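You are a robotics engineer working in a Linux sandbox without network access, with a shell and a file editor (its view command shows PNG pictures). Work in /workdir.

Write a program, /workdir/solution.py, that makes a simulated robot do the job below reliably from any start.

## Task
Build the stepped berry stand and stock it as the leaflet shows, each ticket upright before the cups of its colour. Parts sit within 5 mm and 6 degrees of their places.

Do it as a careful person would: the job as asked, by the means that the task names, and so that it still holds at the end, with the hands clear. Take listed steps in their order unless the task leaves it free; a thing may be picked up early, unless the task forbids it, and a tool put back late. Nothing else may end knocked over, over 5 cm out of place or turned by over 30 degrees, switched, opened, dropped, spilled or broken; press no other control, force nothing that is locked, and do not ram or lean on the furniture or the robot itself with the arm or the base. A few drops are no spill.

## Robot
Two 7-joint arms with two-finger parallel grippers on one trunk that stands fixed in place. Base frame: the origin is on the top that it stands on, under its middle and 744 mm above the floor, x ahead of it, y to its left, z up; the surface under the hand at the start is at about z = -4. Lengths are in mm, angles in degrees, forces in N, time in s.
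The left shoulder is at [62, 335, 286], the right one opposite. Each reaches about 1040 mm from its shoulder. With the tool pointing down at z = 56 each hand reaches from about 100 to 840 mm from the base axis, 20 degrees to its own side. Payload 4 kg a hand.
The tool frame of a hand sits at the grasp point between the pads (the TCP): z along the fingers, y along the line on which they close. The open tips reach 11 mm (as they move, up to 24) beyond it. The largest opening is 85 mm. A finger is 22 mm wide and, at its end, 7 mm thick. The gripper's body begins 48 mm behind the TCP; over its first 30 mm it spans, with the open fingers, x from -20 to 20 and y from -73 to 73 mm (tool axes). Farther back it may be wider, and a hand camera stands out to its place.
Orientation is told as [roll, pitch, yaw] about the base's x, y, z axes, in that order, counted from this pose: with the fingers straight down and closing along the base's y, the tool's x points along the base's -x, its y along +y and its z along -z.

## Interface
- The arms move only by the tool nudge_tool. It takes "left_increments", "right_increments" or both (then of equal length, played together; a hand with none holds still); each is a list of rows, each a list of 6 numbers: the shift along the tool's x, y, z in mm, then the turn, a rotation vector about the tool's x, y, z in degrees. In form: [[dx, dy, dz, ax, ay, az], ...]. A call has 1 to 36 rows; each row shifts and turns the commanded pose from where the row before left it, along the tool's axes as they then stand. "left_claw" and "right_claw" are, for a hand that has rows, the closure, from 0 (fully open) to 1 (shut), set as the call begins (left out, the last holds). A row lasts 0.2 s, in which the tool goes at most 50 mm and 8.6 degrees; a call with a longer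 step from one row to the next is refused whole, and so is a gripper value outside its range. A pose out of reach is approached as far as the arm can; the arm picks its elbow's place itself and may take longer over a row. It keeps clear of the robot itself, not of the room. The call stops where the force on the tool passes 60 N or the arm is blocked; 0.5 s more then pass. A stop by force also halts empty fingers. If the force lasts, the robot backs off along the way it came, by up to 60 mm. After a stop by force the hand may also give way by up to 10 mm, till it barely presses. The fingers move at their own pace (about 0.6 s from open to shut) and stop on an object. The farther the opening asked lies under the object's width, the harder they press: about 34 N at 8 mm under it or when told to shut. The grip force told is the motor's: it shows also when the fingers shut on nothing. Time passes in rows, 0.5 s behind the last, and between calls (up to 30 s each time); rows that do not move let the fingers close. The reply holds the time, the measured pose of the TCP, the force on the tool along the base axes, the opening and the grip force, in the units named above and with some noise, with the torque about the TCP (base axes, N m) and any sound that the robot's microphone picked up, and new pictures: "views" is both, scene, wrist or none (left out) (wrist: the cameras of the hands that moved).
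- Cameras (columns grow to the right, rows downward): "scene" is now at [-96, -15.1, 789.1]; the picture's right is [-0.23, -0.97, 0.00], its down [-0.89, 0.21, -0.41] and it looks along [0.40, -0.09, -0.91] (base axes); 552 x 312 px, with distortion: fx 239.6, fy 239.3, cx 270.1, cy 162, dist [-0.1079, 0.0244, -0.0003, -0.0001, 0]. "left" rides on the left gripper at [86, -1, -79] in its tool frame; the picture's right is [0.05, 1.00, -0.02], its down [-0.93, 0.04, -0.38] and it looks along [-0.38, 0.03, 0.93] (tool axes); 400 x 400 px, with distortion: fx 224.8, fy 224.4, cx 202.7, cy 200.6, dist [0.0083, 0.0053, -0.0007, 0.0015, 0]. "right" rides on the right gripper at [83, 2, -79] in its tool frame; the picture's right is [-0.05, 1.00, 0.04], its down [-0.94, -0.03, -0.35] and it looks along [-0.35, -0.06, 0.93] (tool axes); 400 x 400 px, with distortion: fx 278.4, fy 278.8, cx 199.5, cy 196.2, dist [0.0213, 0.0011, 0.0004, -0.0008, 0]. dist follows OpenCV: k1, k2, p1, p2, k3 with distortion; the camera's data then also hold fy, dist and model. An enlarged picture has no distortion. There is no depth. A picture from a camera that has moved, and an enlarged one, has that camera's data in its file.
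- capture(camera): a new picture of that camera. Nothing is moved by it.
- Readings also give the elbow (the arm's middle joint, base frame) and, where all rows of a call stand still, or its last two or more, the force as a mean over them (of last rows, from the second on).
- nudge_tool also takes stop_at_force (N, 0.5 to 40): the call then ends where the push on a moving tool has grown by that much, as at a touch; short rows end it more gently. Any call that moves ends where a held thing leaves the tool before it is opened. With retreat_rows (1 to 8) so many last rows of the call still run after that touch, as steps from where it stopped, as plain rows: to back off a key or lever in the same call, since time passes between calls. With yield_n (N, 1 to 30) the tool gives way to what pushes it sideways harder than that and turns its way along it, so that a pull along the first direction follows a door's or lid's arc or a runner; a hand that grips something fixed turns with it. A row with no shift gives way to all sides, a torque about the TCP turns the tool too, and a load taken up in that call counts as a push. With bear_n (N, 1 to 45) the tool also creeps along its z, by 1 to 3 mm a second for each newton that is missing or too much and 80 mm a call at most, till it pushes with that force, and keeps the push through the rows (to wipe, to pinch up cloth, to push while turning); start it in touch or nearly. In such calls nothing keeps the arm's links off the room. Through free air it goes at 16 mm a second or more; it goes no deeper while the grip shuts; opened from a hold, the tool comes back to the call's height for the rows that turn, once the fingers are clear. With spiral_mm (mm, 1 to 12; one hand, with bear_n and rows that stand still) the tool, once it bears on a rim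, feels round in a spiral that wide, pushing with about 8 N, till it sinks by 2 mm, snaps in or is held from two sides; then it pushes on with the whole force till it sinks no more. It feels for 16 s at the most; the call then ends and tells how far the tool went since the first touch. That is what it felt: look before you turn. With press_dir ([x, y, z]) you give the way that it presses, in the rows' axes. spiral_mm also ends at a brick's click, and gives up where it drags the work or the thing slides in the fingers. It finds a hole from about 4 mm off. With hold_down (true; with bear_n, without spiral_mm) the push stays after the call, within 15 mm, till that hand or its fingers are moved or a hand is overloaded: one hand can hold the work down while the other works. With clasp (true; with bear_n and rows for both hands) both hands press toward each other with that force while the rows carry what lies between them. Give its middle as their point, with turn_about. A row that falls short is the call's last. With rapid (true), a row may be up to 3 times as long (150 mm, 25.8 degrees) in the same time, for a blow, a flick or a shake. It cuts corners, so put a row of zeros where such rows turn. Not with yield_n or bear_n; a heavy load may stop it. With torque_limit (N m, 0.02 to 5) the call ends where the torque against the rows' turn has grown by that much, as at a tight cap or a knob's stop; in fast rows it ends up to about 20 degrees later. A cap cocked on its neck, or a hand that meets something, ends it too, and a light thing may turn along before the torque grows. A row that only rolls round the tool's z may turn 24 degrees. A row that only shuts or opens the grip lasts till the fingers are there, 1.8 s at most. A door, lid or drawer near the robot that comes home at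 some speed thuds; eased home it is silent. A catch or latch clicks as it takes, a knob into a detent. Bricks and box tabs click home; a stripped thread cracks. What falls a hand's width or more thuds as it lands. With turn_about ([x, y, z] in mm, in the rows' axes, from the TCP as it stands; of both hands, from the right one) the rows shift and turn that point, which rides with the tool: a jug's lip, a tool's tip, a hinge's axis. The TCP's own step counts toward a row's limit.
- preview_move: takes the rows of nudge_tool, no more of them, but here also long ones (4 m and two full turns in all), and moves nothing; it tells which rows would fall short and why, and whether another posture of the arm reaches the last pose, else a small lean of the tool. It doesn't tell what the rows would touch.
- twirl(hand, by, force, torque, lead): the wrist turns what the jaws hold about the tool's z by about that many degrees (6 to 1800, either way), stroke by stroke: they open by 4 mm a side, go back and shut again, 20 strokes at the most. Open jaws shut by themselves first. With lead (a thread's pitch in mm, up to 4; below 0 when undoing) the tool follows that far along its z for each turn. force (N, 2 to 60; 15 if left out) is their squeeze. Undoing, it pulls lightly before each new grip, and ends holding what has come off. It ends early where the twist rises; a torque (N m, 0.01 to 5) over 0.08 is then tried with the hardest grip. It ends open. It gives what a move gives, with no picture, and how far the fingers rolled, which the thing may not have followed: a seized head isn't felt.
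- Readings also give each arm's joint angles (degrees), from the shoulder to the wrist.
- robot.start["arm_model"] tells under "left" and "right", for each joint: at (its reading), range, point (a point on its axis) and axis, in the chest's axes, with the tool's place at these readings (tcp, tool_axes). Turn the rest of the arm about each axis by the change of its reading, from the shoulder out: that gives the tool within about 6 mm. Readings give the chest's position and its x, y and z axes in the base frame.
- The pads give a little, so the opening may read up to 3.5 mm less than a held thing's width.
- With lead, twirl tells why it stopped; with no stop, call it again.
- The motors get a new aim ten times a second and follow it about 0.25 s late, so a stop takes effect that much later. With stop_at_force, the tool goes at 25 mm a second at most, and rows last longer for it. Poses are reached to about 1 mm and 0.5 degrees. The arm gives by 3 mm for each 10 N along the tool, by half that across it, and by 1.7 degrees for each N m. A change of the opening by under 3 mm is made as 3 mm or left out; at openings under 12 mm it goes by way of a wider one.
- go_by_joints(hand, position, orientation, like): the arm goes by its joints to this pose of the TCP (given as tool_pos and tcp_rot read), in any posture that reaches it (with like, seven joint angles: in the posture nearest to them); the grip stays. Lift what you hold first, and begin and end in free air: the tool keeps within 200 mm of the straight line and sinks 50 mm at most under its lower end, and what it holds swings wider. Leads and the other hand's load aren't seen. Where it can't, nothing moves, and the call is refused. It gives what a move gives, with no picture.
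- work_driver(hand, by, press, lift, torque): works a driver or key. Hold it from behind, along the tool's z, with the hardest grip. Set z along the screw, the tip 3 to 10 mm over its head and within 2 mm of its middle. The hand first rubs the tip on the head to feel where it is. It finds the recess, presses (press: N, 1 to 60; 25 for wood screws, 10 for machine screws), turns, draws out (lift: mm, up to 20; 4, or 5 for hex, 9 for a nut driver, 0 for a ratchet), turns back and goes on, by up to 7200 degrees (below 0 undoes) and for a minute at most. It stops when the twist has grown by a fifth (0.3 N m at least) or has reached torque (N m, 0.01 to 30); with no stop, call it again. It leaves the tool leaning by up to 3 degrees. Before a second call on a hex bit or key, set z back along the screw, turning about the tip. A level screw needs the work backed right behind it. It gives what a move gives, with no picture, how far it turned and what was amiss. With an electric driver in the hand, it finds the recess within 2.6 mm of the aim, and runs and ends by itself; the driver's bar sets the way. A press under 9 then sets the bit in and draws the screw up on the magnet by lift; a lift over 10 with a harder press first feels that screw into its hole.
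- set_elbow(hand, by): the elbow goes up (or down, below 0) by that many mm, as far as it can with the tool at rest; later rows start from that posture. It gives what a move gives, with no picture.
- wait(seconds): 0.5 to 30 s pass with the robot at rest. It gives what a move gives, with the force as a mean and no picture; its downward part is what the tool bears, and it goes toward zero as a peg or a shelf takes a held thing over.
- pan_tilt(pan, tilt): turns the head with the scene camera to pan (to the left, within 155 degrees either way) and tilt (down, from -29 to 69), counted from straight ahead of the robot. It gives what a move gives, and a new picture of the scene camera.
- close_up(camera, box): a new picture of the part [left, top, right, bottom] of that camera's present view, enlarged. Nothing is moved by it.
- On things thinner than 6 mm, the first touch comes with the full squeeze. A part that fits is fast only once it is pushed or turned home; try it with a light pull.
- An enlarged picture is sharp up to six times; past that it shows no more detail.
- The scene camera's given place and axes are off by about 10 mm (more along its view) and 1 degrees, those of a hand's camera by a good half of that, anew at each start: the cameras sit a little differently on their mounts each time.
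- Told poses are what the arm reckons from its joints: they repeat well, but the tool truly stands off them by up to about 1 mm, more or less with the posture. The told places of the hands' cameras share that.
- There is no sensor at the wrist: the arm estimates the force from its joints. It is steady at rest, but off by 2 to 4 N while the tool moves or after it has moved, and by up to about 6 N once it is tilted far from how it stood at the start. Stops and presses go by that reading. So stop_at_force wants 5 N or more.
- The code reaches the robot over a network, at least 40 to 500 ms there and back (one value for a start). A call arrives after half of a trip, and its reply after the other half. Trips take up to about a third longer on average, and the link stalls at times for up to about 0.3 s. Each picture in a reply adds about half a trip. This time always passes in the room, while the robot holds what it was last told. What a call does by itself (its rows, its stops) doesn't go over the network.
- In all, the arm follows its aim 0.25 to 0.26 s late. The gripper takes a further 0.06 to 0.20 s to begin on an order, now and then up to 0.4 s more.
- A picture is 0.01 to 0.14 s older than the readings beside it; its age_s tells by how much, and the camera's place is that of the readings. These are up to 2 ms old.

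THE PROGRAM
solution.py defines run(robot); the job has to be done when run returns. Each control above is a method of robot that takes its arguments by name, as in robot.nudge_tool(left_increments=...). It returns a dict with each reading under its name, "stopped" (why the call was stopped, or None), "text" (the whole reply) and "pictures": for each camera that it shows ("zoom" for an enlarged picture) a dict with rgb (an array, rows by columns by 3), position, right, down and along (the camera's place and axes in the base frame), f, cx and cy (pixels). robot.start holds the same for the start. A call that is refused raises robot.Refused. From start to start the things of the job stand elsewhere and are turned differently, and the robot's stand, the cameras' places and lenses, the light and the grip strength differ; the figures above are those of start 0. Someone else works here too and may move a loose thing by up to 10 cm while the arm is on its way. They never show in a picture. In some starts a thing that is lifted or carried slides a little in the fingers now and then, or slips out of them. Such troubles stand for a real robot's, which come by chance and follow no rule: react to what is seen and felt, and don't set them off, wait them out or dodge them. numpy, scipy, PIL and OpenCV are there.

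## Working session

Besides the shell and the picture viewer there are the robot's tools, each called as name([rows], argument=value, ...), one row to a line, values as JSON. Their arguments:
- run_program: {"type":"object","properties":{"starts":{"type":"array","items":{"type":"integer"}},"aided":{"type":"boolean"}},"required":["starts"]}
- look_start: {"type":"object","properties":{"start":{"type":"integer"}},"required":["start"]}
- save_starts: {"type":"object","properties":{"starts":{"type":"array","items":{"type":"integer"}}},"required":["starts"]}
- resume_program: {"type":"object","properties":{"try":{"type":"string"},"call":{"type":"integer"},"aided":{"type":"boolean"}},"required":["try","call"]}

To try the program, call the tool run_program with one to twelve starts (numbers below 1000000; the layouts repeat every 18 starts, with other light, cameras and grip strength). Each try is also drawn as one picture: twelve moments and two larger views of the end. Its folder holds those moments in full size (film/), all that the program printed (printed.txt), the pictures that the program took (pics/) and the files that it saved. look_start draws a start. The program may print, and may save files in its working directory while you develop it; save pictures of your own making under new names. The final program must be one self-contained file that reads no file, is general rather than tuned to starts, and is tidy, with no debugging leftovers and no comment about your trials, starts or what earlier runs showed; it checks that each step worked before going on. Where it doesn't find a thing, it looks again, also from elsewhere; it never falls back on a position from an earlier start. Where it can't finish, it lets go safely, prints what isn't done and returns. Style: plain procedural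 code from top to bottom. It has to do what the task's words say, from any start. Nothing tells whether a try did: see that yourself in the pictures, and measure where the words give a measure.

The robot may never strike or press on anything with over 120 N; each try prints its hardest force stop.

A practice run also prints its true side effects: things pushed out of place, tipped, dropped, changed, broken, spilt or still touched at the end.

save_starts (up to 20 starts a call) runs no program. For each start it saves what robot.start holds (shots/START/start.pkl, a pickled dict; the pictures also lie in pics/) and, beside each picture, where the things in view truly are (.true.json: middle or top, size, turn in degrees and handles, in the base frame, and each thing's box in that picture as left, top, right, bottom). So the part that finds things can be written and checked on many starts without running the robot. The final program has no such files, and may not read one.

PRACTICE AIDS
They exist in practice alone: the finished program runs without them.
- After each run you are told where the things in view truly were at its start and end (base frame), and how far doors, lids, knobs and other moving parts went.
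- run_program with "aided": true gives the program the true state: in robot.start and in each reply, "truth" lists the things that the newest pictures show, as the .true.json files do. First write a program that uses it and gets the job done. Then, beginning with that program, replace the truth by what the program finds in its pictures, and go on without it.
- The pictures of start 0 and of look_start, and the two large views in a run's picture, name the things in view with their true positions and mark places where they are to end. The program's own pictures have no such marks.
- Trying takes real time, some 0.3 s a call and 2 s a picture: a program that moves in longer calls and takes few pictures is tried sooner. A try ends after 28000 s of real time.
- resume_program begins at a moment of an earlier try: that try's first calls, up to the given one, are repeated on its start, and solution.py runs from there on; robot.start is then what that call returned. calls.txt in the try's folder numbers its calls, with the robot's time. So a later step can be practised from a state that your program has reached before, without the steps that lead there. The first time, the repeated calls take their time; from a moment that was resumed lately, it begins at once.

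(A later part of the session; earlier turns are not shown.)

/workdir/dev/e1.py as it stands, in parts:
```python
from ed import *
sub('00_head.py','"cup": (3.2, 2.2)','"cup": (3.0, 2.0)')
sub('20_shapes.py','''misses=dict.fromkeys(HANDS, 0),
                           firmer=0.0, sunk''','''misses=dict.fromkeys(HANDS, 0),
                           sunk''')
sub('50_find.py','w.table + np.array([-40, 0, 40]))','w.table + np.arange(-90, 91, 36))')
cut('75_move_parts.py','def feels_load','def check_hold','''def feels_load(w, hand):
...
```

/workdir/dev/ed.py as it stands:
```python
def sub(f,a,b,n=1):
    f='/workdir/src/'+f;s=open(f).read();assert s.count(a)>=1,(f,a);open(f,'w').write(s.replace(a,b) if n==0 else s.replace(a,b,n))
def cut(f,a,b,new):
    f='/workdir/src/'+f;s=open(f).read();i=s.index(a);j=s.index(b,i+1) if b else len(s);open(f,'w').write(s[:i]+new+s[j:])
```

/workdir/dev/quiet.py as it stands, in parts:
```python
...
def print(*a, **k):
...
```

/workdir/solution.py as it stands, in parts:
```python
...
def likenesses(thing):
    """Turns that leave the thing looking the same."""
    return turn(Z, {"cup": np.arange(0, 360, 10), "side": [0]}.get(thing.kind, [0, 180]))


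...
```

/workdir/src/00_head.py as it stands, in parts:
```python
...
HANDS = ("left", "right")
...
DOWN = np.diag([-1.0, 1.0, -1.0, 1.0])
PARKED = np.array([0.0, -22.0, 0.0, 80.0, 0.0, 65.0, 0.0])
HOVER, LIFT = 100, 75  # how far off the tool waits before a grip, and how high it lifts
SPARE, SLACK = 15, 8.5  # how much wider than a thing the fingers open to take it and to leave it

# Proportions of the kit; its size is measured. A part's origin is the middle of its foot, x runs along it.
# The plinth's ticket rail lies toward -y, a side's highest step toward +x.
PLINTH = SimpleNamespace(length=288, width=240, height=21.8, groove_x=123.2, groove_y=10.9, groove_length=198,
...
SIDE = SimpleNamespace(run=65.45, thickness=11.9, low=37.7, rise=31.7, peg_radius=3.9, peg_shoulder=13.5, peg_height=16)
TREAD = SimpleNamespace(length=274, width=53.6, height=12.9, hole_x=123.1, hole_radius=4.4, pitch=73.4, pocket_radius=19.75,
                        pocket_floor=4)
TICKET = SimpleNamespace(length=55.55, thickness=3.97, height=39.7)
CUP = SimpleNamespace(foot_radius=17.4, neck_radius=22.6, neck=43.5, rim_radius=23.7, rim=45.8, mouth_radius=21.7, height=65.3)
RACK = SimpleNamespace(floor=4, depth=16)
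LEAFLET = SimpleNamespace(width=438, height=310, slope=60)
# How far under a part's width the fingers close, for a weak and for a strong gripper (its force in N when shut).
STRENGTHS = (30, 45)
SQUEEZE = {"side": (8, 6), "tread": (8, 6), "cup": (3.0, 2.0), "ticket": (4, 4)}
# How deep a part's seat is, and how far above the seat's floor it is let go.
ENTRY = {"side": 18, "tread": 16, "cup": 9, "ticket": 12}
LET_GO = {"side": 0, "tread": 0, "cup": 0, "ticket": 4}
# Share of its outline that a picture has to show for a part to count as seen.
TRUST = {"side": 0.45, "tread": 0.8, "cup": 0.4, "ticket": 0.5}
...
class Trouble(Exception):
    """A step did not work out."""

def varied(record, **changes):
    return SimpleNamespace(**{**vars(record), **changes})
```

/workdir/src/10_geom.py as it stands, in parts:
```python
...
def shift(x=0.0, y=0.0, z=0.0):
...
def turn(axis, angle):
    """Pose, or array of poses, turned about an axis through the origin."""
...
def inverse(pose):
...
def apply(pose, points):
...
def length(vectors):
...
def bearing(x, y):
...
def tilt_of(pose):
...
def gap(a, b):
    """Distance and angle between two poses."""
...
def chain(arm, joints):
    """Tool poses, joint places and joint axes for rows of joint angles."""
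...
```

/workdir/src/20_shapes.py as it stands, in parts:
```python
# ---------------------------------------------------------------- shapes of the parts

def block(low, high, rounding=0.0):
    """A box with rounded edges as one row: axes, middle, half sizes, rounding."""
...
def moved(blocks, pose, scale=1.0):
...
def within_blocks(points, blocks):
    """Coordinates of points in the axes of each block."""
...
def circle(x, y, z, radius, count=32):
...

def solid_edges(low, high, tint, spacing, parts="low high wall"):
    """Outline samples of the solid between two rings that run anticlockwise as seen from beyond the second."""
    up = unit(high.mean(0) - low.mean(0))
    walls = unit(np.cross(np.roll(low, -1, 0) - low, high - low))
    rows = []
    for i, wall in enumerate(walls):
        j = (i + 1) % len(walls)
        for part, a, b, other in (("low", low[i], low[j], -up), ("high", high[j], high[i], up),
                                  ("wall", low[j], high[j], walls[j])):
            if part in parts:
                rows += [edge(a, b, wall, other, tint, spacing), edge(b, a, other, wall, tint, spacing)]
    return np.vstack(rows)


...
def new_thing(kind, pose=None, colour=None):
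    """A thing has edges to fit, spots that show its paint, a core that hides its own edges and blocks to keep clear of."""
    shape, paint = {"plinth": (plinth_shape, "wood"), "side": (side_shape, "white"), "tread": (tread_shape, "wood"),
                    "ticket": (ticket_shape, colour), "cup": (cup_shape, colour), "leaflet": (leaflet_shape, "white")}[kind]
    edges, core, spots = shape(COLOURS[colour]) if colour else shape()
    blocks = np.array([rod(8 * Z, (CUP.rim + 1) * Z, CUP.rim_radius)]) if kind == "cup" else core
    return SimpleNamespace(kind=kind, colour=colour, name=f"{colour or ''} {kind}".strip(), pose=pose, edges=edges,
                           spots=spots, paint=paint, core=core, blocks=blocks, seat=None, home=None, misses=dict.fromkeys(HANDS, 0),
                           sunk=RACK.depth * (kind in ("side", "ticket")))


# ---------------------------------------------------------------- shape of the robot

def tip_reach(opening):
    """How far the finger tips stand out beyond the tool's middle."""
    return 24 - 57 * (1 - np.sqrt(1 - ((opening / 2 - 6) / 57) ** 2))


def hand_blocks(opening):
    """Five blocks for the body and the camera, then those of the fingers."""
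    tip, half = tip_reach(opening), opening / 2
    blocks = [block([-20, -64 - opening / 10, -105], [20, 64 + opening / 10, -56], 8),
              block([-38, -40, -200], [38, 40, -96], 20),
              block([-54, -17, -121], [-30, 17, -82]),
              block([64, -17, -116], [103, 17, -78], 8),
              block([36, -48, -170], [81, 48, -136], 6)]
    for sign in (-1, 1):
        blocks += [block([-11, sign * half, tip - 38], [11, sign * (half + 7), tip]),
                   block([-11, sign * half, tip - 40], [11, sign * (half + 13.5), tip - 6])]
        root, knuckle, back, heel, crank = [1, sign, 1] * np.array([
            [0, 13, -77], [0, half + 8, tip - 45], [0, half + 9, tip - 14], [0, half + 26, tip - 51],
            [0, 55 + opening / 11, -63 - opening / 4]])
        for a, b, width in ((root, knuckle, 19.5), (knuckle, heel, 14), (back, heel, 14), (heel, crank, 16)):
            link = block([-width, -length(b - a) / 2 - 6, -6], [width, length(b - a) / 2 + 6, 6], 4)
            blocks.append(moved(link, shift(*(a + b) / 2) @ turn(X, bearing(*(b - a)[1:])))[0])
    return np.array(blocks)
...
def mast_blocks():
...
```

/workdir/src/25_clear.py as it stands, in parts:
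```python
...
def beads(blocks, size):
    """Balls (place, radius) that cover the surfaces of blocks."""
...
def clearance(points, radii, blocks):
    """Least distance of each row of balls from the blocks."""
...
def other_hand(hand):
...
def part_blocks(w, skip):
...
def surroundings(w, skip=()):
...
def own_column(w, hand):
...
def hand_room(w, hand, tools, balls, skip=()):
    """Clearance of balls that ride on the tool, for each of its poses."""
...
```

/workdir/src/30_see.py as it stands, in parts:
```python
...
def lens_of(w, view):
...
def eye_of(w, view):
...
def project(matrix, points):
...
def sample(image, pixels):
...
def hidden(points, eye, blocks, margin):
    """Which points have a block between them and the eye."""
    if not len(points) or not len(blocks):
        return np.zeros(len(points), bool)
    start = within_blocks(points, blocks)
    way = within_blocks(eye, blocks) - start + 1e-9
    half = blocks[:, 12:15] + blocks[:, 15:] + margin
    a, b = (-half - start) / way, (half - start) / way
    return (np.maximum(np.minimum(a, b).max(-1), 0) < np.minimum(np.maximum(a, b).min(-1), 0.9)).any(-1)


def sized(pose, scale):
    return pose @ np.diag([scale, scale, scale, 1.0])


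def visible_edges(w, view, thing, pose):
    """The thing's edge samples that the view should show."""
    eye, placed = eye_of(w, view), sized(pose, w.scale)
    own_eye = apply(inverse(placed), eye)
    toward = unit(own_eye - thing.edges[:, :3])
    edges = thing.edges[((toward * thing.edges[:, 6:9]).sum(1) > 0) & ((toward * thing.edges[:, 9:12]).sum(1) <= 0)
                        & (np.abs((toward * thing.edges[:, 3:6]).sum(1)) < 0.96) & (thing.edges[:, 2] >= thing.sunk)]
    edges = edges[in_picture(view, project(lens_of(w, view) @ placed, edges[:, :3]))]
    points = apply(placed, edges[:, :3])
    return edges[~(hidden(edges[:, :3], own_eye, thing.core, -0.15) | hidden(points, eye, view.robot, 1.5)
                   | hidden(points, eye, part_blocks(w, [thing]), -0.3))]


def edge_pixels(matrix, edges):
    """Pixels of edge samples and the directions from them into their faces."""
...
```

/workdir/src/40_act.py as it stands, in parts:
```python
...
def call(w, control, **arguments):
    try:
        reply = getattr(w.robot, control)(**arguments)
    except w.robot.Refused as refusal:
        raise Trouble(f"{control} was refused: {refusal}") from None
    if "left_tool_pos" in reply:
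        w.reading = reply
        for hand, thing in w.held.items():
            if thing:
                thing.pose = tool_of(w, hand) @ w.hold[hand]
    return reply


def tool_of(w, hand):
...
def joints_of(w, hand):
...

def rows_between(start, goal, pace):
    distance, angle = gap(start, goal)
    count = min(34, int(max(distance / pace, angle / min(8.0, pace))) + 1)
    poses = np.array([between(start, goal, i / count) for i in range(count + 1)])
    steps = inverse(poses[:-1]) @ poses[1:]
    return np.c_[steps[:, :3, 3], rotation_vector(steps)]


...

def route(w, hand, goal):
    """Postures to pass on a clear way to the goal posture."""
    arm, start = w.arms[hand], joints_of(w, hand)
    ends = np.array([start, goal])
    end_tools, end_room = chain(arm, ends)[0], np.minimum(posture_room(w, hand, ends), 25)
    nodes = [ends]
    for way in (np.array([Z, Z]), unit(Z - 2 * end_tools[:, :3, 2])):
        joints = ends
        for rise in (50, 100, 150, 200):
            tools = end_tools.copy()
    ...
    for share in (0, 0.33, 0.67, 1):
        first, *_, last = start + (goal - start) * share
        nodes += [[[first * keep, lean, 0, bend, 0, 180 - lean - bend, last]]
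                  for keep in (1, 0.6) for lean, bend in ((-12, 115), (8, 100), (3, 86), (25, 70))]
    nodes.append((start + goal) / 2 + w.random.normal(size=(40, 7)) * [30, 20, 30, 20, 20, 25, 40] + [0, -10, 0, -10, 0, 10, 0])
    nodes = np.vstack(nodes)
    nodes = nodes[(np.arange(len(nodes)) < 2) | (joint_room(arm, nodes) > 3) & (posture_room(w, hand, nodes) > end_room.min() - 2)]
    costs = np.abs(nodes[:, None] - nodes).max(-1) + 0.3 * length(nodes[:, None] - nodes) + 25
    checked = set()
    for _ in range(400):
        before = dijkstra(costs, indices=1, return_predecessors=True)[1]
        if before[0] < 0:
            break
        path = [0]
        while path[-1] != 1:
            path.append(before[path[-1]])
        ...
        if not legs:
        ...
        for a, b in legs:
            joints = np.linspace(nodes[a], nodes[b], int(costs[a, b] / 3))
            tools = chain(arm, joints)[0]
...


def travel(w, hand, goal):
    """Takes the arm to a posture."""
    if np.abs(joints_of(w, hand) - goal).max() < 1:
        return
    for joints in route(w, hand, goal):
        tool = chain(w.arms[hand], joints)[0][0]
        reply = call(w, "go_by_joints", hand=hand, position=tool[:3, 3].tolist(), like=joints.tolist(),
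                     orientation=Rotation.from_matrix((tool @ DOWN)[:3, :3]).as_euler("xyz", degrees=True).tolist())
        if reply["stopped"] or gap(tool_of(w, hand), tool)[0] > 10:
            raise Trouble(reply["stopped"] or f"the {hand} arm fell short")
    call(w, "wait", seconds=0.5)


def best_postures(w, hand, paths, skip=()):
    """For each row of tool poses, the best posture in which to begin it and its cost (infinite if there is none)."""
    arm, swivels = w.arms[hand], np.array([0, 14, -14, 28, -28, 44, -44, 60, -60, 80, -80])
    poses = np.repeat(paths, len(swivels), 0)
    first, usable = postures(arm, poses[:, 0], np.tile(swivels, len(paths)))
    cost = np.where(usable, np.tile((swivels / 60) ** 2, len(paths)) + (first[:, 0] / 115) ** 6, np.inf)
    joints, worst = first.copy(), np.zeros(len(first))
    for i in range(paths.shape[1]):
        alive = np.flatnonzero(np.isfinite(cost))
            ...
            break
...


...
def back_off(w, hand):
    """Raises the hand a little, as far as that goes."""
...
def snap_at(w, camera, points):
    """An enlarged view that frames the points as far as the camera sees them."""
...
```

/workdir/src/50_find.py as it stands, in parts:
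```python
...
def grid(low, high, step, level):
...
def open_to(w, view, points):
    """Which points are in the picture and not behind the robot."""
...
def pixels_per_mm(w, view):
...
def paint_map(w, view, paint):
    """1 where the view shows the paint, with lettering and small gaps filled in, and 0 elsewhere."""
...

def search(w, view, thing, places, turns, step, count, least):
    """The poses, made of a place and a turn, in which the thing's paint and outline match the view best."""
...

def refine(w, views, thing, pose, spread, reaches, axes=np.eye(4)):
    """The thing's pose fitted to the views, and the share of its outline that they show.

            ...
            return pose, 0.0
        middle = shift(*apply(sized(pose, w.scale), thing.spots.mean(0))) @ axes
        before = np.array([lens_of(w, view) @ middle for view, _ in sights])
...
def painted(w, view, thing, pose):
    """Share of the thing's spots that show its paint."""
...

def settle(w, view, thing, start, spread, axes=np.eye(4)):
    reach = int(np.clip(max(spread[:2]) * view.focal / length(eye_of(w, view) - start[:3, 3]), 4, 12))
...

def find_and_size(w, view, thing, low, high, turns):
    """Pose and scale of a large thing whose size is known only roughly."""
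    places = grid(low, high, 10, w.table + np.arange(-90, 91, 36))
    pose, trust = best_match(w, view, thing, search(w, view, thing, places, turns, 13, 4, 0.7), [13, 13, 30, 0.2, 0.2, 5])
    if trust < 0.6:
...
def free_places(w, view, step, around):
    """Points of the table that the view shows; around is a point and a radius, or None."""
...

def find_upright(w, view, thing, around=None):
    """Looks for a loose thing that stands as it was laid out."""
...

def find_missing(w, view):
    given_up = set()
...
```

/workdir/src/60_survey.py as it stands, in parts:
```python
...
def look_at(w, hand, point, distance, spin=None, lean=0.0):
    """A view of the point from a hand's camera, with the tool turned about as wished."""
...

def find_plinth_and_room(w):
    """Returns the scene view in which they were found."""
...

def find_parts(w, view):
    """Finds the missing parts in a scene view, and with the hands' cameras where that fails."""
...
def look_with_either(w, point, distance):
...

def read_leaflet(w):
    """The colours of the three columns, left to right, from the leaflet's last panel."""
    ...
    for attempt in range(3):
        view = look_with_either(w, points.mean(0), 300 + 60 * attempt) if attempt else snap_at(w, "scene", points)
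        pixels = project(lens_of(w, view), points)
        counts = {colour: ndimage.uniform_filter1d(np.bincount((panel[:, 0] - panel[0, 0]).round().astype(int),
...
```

```bash
cd /workdir && cp -r src src_bak1 && cd dev && cat > e2.py <<'EOF'
from ed import *
# ---- head
cut('00_head.py','SPARE, SLACK =','\n# Proportions','''SPARES, SLACK = (15, 7), 8.5  # how much wider than a thing the fingers open to take it and to leave it
ON_TABLE, ANYHOW = [7, 7, 0.3, 0.1, 0.1, 5], [14, 14, 14, 12, 12, 8]  # leeway of a fit along and about x, y and z
''')
cut('00_head.py',"# How far under a part's width","# How deep a part's seat",'''# How far under a board's width the fingers close, for a weak and for a strong gripper (its force in N when shut).
STRENGTHS, SQUEEZE = (30, 45), (8, 6)
''')
sub('00_head.py','''# Share of its outline''','''# Offsets at which a part is tried in its seat, one after the other.
PROBES = ((0, 0), (0, 0), (0, 0), (0, 0.8), (0, -0.8), (1.4, 0), (-1.4, 0), (1.2, 1), (-1.2, -1), (1.2, -1), (-1.2, 1), (2.8, 0), (-2.8, 0))
# Turns about its x in which a part lies on the table, and in which it may lean on something.
LYING = {"side": (0, 90, -90), "tread": (0, 90, 180), "cup": (0, 82), "ticket": (0, 90)}
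LEANING = {"side": (30, -30, 60, -60), "tread": (30, 60), "cup": (40, 120), "ticket": (30, 60)}
# Share of its outline''')
# ---- shapes
cut('20_shapes.py','    return SimpleNamespace(kind=kind','\n\n# ------','''    return SimpleNamespace(kind=kind, colour=colour, name=f"{colour or ''} {kind}".strip(), pose=pose, edges=edges,
                           spots=spots, paint=paint, core=core, blocks=blocks, seat=None, rack=None, last_seen=None,
                           misses=dict.fromkeys(HANDS, 0), sunk=RACK.depth * (kind in ("side", "ticket")))


def sized(pose, scale):
    return pose @ np.diag([scale, scale, scale, 1.0])


def middle_of(w, thing, pose):
    return apply(sized(pose, w.scale), thing.spots.mean(0))


def resting(w, thing, turned):
    """Pose in which the thing, so turned, rests on the level zero with its middle over the origin."""
    lowest = apply(sized(turned, w.scale), thing.edges[:, :3])[:, 2].min()
    return shift(*-middle_of(w, thing, turned)[:2], -lowest) @ turned


def likenesses(thing):
    """Turns that leave the thing looking the same."""
    return turn(Z, {"cup": np.arange(0, 360, 10), "side": [0]}.get(thing.kind, [0, 180]))


def misfit(thing, pose, target):
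    """Distance and angle of a thing from the target, its likenesses allowed for."""
    distance, angle = min(gap(pose, target @ likeness) for likeness in likenesses(thing))
    return distance, tilt_of(inverse(target) @ pose) if thing.kind == "cup" else angle
''')
cut('30_see.py','def sized','def visible_edges','')
# ---- act
sub('40_act.py','''def route(w, hand, goal):
    """Postures to pass on a clear way to the goal posture."""''','''def route(w, hand, goal, detour):
    """Postures to pass on a clear way to the goal posture."""''')
sub('40_act.py','''    checked = set()
''','''    if detour:
        costs *= w.random.uniform(1, 2, costs.shape) * costs / 100
        costs[0, 1] = costs[1, 0] = np.inf
    checked = set()
''')
sub('40_act.py','int(costs[a, b] / 3))','int(length(nodes[a] - nodes[b]) / 3) + 8)')
cut('40_act.py','def travel','def best_postures','''def travel(w, hand, goal):
    """Takes the arm to a posture, by another way if the robot refuses the first."""
    if np.abs(joints_of(w, hand) - goal).max() < 1.5:
        return
    for detour in (False, True, True):
        try:
            for joints in route(w, hand, goal, detour):
                tool = chain(w.arms[hand], joints)[0][0]
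                reply = call(w, "go_by_joints", hand=hand, position=tool[:3, 3].tolist(), like=joints.tolist(),
                             orientation=Rotation.from_matrix((tool @ DOWN)[:3, :3]).as_euler("xyz", degrees=True).tolist())
                if reply["stopped"] or gap(tool_of(w, hand), tool)[0] > 10:
                    raise Trouble(reply["stopped"] or f"the {hand} arm fell short")
        except Refusal:
            print("REFUSED", joints_of(w, hand), joints)  # DEV
            continue
        call(w, "wait", seconds=0.5)
        return
    raise Trouble(f"the {hand} arm was refused every way")


''')
sub('40_act.py','raise Trouble(f"{control} was refused','raise Refusal(f"{control} was refused')
sub('00_head.py','def varied','''class Refusal(Trouble):
    """The robot refused a call."""


def varied''')
sub('40_act.py','''def rows_between''','''def grip_force(w, hand):
    """The fingers' force; a small one is lost in the noise of a single reading."""
    forces = [w.reading[hand + "_grip_force"]]
    while len(forces) < (8 if max(forces) > 0.24 else 3) and forces[0] < 2.5:
        forces.append(call(w, "wait", seconds=0.5)[hand + "_grip_force"])
    return np.mean(forces)


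def rows_between''')
# ---- find
cut('50_find.py','def search','def refine','''def outline_scores(matrix, eye, image, edges, places, reach):
    """For each place, how well the image steps up across the edges when they are shifted there."""
    which, edge_of = np.nonzero(((eye - places) @ edges[:, 6:9].T > (edges[:, :3] * edges[:, 6:9]).sum(1))
                                & ((eye - places) @ edges[:, 9:12].T <= (edges[:, :3] * edges[:, 9:12]).sum(1)))
    pixels, inward = edge_pixels(matrix, np.c_[places[which] + edges[edge_of, :3], edges[edge_of, 3:6]])
    inside, outside = sample(image, pixels + reach * inward), sample(image, pixels - reach * inward)
    rise = ((inside - outside) * edges[edge_of, 12:]).sum(1) / ((inside + outside).mean(1) / 2 + 15)
    return np.bincount(which, np.tanh(np.maximum(rise, 0) / 0.15), len(places)) / (np.bincount(which, None, len(places)) + 1)


def search(w, view, thing, places, turns, step, count, least):
    """The poses, made of a place and a turn, in which the thing's outline matches the view best.

    At least that share of its spots has to show its paint; with none asked for, the thing is near its known pose.
    """
    matrix, eye = lens_of(w, view), eye_of(w, view)
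    reach = 0.5 * step * pixels_per_mm(w, view) + 0.5
    soft, paint = (cv2.GaussianBlur(image, (0, 0), 0.6 * reach) for image in (view.image, paint_map(w, view, thing.paint)))
    edges = w.random.permutation(thing.edges[thing.edges[:, 2] >= thing.sunk])[:2000 if thing.kind == "cup" else 300]
    if least:
        middle = middle_of(w, thing, turns[0])[2] * Z
        places = places[sample(cv2.dilate(paint, np.ones((15, 15))), project(matrix, places + middle)) > 0.5]
        places = places[open_to(w, view, places + middle)]
    else:
        edges = visible_edges(w, view, thing, thing.pose)
    found = []
    for turned in turns:
        spots, near = apply(sized(turned, w.scale), thing.spots), places
        for some, needed in ((spots[::len(spots) // 3], 0.6 * least), (spots, least)):
            score = sample(paint, project(matrix, near[:, None] + some)).mean(1) * bool(least)
            near, score = near[score >= needed], score[score >= needed]
        for i in range(0, len(near), 1000):
            score[i:i + 1000] += outline_scores(matrix, eye, soft, moved_edges(edges, turned, w.scale), near[i:i + 1000], reach)
        found += [(score[i], shift(*near[i]) @ turned) for i in np.argsort(-score)[:40 * count - 39]]
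    best = []
    for _, pose in sorted(found, key=lambda pair: -pair[0]):
        if all(length(pose[:3, 3] - other[:3, 3]) > 2.5 * step for other in best):
            best.append(pose)
            if len(best) == count:
                break
    return best


''')
sub('20_shapes.py','def solid_edges','''def moved_edges(edges, pose, scale=1.0):
    directions = edges[:, 3:12].reshape(-1, 3) @ pose[:3, :3].T
    return np.c_[apply(pose, edges[:, :3] * scale), directions.reshape(-1, 9), edges[:, 12:]]


def solid_edges''')
cut('30_see.py','    if not len(points) or not len(blocks):','def visible_edges','''    behind = np.zeros(len(points), bool)
    for first in range(0, len(points) * bool(len(blocks)), 2000):
        start = within_blocks(points[first:first + 2000], blocks)
        way = within_blocks(eye, blocks) - start + 1e-9
        half = blocks[:, 12:15] + blocks[:, 15:] + margin
        a, b = (-half - start) / way, (half - start) / way
        behind[first:first + 2000] = (np.maximum(np.minimum(a, b).max(-1), 0) < np.minimum(np.maximum(a, b).min(-1), 0.9)).any(-1)
    return behind


''')
sub('50_find.py','shift(*apply(sized(pose, w.scale), thing.spots.mean(0))) @ axes','shift(*middle_of(w, thing, pose)) @ axes')
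cut('50_find.py','def settle','def find_and_size','''def settle(w, views, thing, start, spread, axes=np.eye(4)):
    reach = int(np.clip(max(spread[:2]) * views[0].focal / length(eye_of(w, views[0]) - start[:3, 3]), 4, 12))
    return refine(w, views, thing, start, spread, [reach, reach] + [reach, 7, 5] * (spread is ANYHOW) + [3, 2, 2], axes)


def best_match(w, views, thing, starts, spread):
    """The best of the fits from several starting poses, and the trust that its outline and paint deserve."""
    fits = [settle(w, views, thing, start, spread) for start in starts]
    fits = [(pose, support * min(1.0, painted(w, views[0], thing, pose) / 0.65) - 0.08 * (tilt_of(pose) > 110)) for pose, support in fits]
    return max(fits, key=lambda pair: pair[1], default=(None, 0.0))


def locate(w, view, thing, spread, axes=np.eye(4)):
    """Pose and support of a thing that stands within a few spreads of where it is expected."""
    middle = shift(*middle_of(w, thing, thing.pose)) @ axes
    axis = np.argmax(spread[3:])
    angles = np.linspace(-3, 3, 6 * int(np.ceil(spread[3 + axis] / 4)) + 1) * spread[3 + axis]
    turns = middle @ turn(np.eye(3)[axis], angles) @ inverse(middle) @ thing.pose
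    steps = [np.arange(-round(1.5 * reach), round(1.5 * reach) + 1) * 2.5 * (reach > 1) for reach in spread[:3]]
    places = np.unique(np.stack(np.meshgrid(*steps), -1).reshape(-1, 3), axis=0) @ axes[:3, :3].T
    expected = refine(w, [view], thing, thing.pose, spread, [4, 3, 2, 2], axes)
    starts = [thing.pose] + search(w, view, thing, places, turns, 2.5, 3, 0.0)
    best = max((settle(w, [view], thing, start, spread, axes) for start in starts), key=lambda pair: pair[1])
    return best if best[1] > expected[1] + 0.06 else expected


''')
sub('50_find.py','best_match(w, view, thing, search(','best_match(w, [view], thing, search(')
cut('50_find.py','def find_upright','def find_missing','''def search_steps(thing):
    """How finely a thing is sought, in place and in angle."""
    return {"plinth": (10, 4), "side": (7, 6), "tread": (7, 4), "ticket": (4, 9), "cup": (3, 15)}[thing.kind]


def find_upright(w, view, thing, around=None):
    """Looks for a loose thing that stands as it was laid out."""
    step, angle = search_steps(thing)
    needed = {"plinth": 0.7, "side": 0.7, "tread": 0.84, "ticket": 0.72, "cup": 0.56}[thing.kind]
    places = free_places(w, view, step, around) + RACK.floor * Z * bool(thing.sunk)
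    places = places[clearance(places[:, None] + 8 * Z, 0.0, part_blocks(w, [thing])) > 14]
    turns = turn(Z, np.arange(0, 360 / len(likenesses(thing)) * (1 + (thing.kind == "plinth")), angle))
    starts = search(w, view, thing, places, turns, step, 4, 0.6 if thing.colour else 0.7)
    pose, trust = best_match(w, [view], thing, starts, [step, step, 0.5, 0.1, 0.1, 5])
    print(" ", thing.name, round(trust, 2), end="")  # DEV
    if trust > needed:
        thing.pose = pose
        if thing.sunk:
            rack = block([-112, -22, -4], [112, 22, 16]) if thing.kind == "side" else block([-40, -12, -4], [40, 12, 14])
            thing.rack, w.room[id(thing)] = pose, moved(rack, pose, w.scale)
    return trust > needed


def unexplained(w, view, paint):
    """The view with the paint of the known parts faded."""
    mask = paint_map(w, view, paint).copy()
    for thing in w.things[1:]:
        if thing.pose is not None and thing.paint == paint:
            pixels = project(lens_of(w, view) @ sized(thing.pose, w.scale), thing.edges[:, :3])
            if np.abs(pixels).max() < 9999:
                cv2.fillConvexPoly(mask, cv2.convexHull(pixels.astype(np.int32)), 0.4)
    return varied(view, maps={paint: mask})


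def fallen_poses(w, view, thing, around, tilts, levels):
    """For each tilt and each height above the table, the poses in which the thing matches the view best."""
    step, angle = search_steps(thing)
    places, yaws = free_places(w, view, step, around), turn(Z, np.arange(0, 360, angle))
    return [pose for tilt in tilts for level in levels
            for pose in search(w, view, thing, places + level * Z, yaws @ resting(w, thing, turn(X, tilt)), step, 2, 0.55)]


def match_fallen(w, views, thing, around):
    """Pose and trust of a thing that may lie anyhow; the bare table is the likeliest place."""
    views = [unexplained(w, views[0], thing.paint)] + views[1:]
    starts = fallen_poses(w, views[0], thing, around, LYING[thing.kind], [0])
    level = best_match(w, views, thing, starts, ON_TABLE)
    if level[1] > 0.9:
        return level
    starts += fallen_poses(w, views[0], thing, around, LYING[thing.kind], [22, 50, 80, 110])
    starts += fallen_poses(w, views[0], thing, around, LEANING[thing.kind], [0, 30, 70])
    free = best_match(w, views, thing, starts, ANYHOW)
    return free if free[1] > level[1] + 0.06 else level


def lettering_up(w, view, ticket, pose):
    """The ticket's pose with its top where the name is, which is printed wider than the price."""
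    poses = pose, pose @ shift(z=TICKET.height * w.scale) @ turn(Y, 180)
    points = np.array([[sign * x, 0, z] for sign in (-1, 1) for x in range(15, 24) for z in range(23, 28)])
    return max(poses, key=lambda way: sample(view.image, project(lens_of(w, view) @ sized(way, w.scale), points)).min(1).mean())


''')
sub('50_find.py',''' * (1 + (thing.kind == "plinth")), angle))''',', angle))')
sub('20_shapes.py','''{"cup": np.arange(0, 360, 10), "side": [0]}.get(thing.kind, [0, 180])''','''{"cup": np.arange(0, 360, 10), "tread": [0, 180], "ticket": [0, 180]}.get(thing.kind, [0])''')
# ---- survey
cut('60_survey.py','def find_parts','def read_leaflet','''def patrol(w, view, near):
    """Points from which to look the table over: first those near the given one and hidden in the scene view."""
    points = apply(w.top.frame, grid(np.add(w.top.low, [100, 120]), w.top.high, 240, 0))
    points = points[~hidden(points, eye_of(w, view), w.room["leaflet"], 0)]
    shown = [open_to(w, view, point + circle(0, 0, 0, 80)).mean() for point in points]
    return points[np.argsort(shown + length(points - near) / 400)]


def find_parts(w, view):
    """Finds the parts in a scene view, and with the hands' cameras where that fails."""
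    missing = find_missing(w, view)
    kin = [thing.pose[:3, 3] for thing in w.things if thing.pose is not None and thing.kind in " ".join(missing)]
    for point in patrol(w, view, np.mean(kin or [np.zeros(3)], 0)):
        for close in close_views(w, point, 460, [(None, 0)] if missing else []):
            missing = find_missing(w, close)
            print("looked", point, missing)  # DEV


''')
sub('60_survey.py','def find_plinth_and_room','''def close_views(w, point, distance, stances):
    """Views of the point from the nearer hand, for each spin (from the arm's direction) and lean that it can take up."""
    hand, views = HANDS[bool(point[1] < 0)], []
    facing = bearing(*(point - w.arms[hand].shoulder)[:2]) + 180
    for spin, lean in stances:
        try:
            travel(w, other_hand(hand), PARKED)
            views.append(look_at(w, hand, point, distance, None if spin is None else facing + spin, lean))
        except Trouble as trouble:
            print(f"One view is left out: {trouble}.")
            back_off(w, hand)
    return views


def find_plinth_and_room''')
sub('60_survey.py','''        view = look_with_either(w, points.mean(0), 300 + 60 * attempt) if attempt else snap_at(w, "scene", points)
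''','''        view, = close_views(w, points.mean(0), 300 + 60 * attempt, [(None, 0)][:attempt]) or [snap_at(w, "scene", points)]
''')
EOF
python3 e2.py; cat > ../src/70_plan.py <<'EOF'
# ---------------------------------------------------------------- planning a transfer

def new_grip(point, width, depth, facing, lean, cost):
    """A way to hold a thing: the pads close on the point, and their tips reach the depth beyond it.

    Unleaned, the hand comes down the z of the facing pose and closes along its y.
    """
    pose = shift(*point) @ facing @ turn(Y, lean) @ DOWN @ shift(z=depth - tip_reach(width))
    return SimpleNamespace(pose=pose, width=width, cost=cost + (lean / 16) ** 2)


def low_grip(point, width, above, facing, lean, cost):
    """A grip on a flat thing in which the tips stay just above the point on its underside."""
    return new_grip(point + (above + 11 * abs(np.sin(np.radians(lean)))) * facing[:3, 2], width, 0, facing, lean, cost)


def grips(w, thing):
    """The ways to hold the thing, cheapest first; the dearest ones serve to raise it when it has fallen over."""
    s, plain, leans = w.scale, np.eye(4), np.array([0, 12, -12, 24, -24, 36, -36, 48, -48])
    if thing.kind == "cup":
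        found = [new_grip(s * (CUP.rim - 1) * Z, 2 * s * CUP.rim_radius, depth, plain, lean, (20 - depth) / 3)
                 for depth in (20, 13) for lean in [*leans, 58, -58]]
    elif thing.kind == "side":
        found = [new_grip(s * np.array([6, 0, z]), s * SIDE.thickness, 14, turn(Z, spin), lean, (z - 50) / 20 + spin / 60)
                 for z in (50, 56) for spin in (0, 180) for lean in leans]
        found += [low_grip(s * np.array([x, face * SIDE.thickness / 2, top / 2]), s * top, 1.5, turn(X, 90 * face) @ turn(Z, 180), lean, cost)
                  for x, top, cost in ((-12, SIDE.low + SIDE.rise, 10), (-40, SIDE.low, 14)) for face in (-1, 1) for lean in (25, 35, 45)]
    elif thing.kind == "tread":
        found = [low_grip(x * X, s * TREAD.width, 2.5, plain, lean, abs(x) / 10 + abs(lean) / 12)
                 for x in (0, 25, -25, 50, -50, 75, -75, 100, -100) for lean in leans]
        found += [low_grip(s * np.array([x, 0, TREAD.height]), s * TREAD.width, 1.5, turn(X, 180), lean, 10 + abs(x) / 10)
                  for x in (0, 60) for lean in (25, 45)]
        found += [new_grip(s * np.array([x, 14, TREAD.height / 2]), s * TREAD.height, 14, turn(X, -90) @ turn(Z, spin), lean, 10)
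                  for x in (-37, 37) for spin in (0, 180) for lean in (25, 45)]
    else:
        # A ticket is held by its faces, near the end that is farther from the camera, so that the knuckles pass between the cups.
        found = [new_grip([x * s, 0, s * TICKET.height - 5], s * TICKET.thickness, 7, plain, lean, abs(x - 17) / 10)
                 for x in (17, 22, 8, -17) for lean in leans[:7]]
        found += [low_grip(s * np.array([0, -TICKET.thickness / 2, 32]), s * TICKET.length, 0.7, turn(X, -90) @ turn(Z, -90), lean, 30)
                  for lean in (38, 45)]
    body = moved(thing.blocks, plain, s)
    fitting = []
    for grip in found:
        balls = beads(hand_blocks(grip.width)[:5], 8)
        if clearance(apply(grip.pose, balls[:, :3])[None], balls[:, 3], body)[0] > 3:
            fitting += [varied(grip, opening=min(grip.width + spare, 85), cost=grip.cost + 5 * i) for i, spare in enumerate(SPARES)]
    return sorted(fitting, key=lambda grip: grip.cost)


def best_approach(w, hand, thing, tools, opening, picking):
    """Cost, tool pose and first posture of the best of several ways to pick or place the thing."""
    balls = beads(hand_blocks(opening), 6)
    lowered = varied(w, table=w.table - 12)
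    back, up = tools @ shift(z=-HOVER if picking else -60), shift(z=LIFT) @ tools
    room = np.where((apply(tools, balls[:, :3])[..., 2] - balls[:, 3]).min(1) > w.table, 200.0, 0.0) * (tools[:, 2, 2] < 0)
    for poses in (tools, tools @ shift(z=-15), tools @ shift(z=-35), tools @ shift(z=-60), back, shift(z=LIFT / 2) @ tools, up):
        alive = room > 1
        if alive.any():
            room[alive] = np.minimum(room[alive], hand_room(lowered, hand, poses[alive], balls, [thing]))
    alive = room > 1
    if not alive.any():
        return np.inf, None, None
    paths = np.stack([back, (back + tools) / 2, tools, (tools + up) / 2, up], 1)[alive]
    joints, cost = best_postures(w, hand, paths if picking else paths[:, ::-1], [thing])
    cost += 6 * np.maximum(1 - room[alive] / 12, 0) ** 2 + (joints[:, 6] / 200) ** 2
    return cost.min(), tools[alive][cost.argmin()], joints[cost.argmin()]


def with_parked(w, hand):
    """The world as it will be once that arm is out of the way."""
    return varied(w, reading={**w.reading, hand + "_joint angles": PARKED})


def plan_transfer(w, things, targets):
    """The thing, hand and grip with which one of the targets is reached most easily, or None."""
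    best = None
    for grip in grips(w, things[0]) if things else []:
        for thing in things:
            for hand in sorted(HANDS, key=lambda hand: length(w.arms[hand].shoulder - thing.pose[:3, 3])):
                limit = best.cost if best else np.inf
                cost = grip.cost + 2 * thing.misses[hand] + 0.5 * (np.abs(joints_of(w, other_hand(hand)) - PARKED).max() > 10)
                world = with_parked(w, other_hand(hand))
                if cost < limit:
                    effort, tool, joints = best_approach(world, hand, thing, thing.pose @ likenesses(thing) @ grip.pose, grip.opening, True)
                    cost += effort
                if cost < limit:
                    effort, end, _ = best_approach(world, hand, thing, targets @ grip.pose, min(grip.width + SLACK, 85), False)
                    cost += effort
                if cost < limit:
                    best = SimpleNamespace(thing=thing, hand=hand, grip=grip, cost=cost, tool=tool, joints=joints,
                                           target=end @ inverse(grip.pose))
    return best


def free_rests(w, thing, turned):
    """Poses in which the thing, so turned, can rest on a free part of the table: the best few for each direction."""
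    places = grid([120, -480], [600, 481], 30, w.table)
    blocks = np.vstack([surroundings(w, [thing])[1:], mast_blocks(), own_column(w, "left"), own_column(w, "right")])
    balls = beads(moved(thing.blocks, resting(w, thing, turned), w.scale), 20)
    rests = [np.empty((0, 4, 4))]
    for yaw in turn(Z, np.arange(0, 360, 30)):
        poses = np.array([shift(*place) for place in places]) @ yaw
        room = clearance(apply(poses, balls[:, :3]), balls[:, 3], blocks)
        best = np.argsort(length(places - 340 * X) / 15 - np.minimum(room, 55) + w.random.uniform(0, 8, len(room)))[:4]
        rests.append(poses[best[room[best] > 18]] @ resting(w, thing, turned))
    return np.concatenate(rests)


def plan_relay(w, things, goals):
    """A transfer of one of the things to a rest, upright or else on end, from which it can be taken further; or None."""
    for thing in things:
        onward = goals
        for turned in turn(Y, [0] if thing.colour else [0, 90, -90] if thing.kind == "tread" else [0, 90]):
            rests = untried = free_rests(w, thing, turned)
            for _ in range(8):
                plan = len(untried) and plan_transfer(w, [thing], untried)
                if not plan:
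                    break
                rested = varied(thing, pose=plan.target)
                if plan_transfer(varied(w, things=[other for other in w.things if other is not thing]), [rested], onward):
                    return plan
                untried = untried[[max(gap(rest, plan.target)) > 45 for rest in untried]]
            if onward is goals:
                onward = np.concatenate([goals, rests])
    return None


EOF
```

```text
(no output)
```

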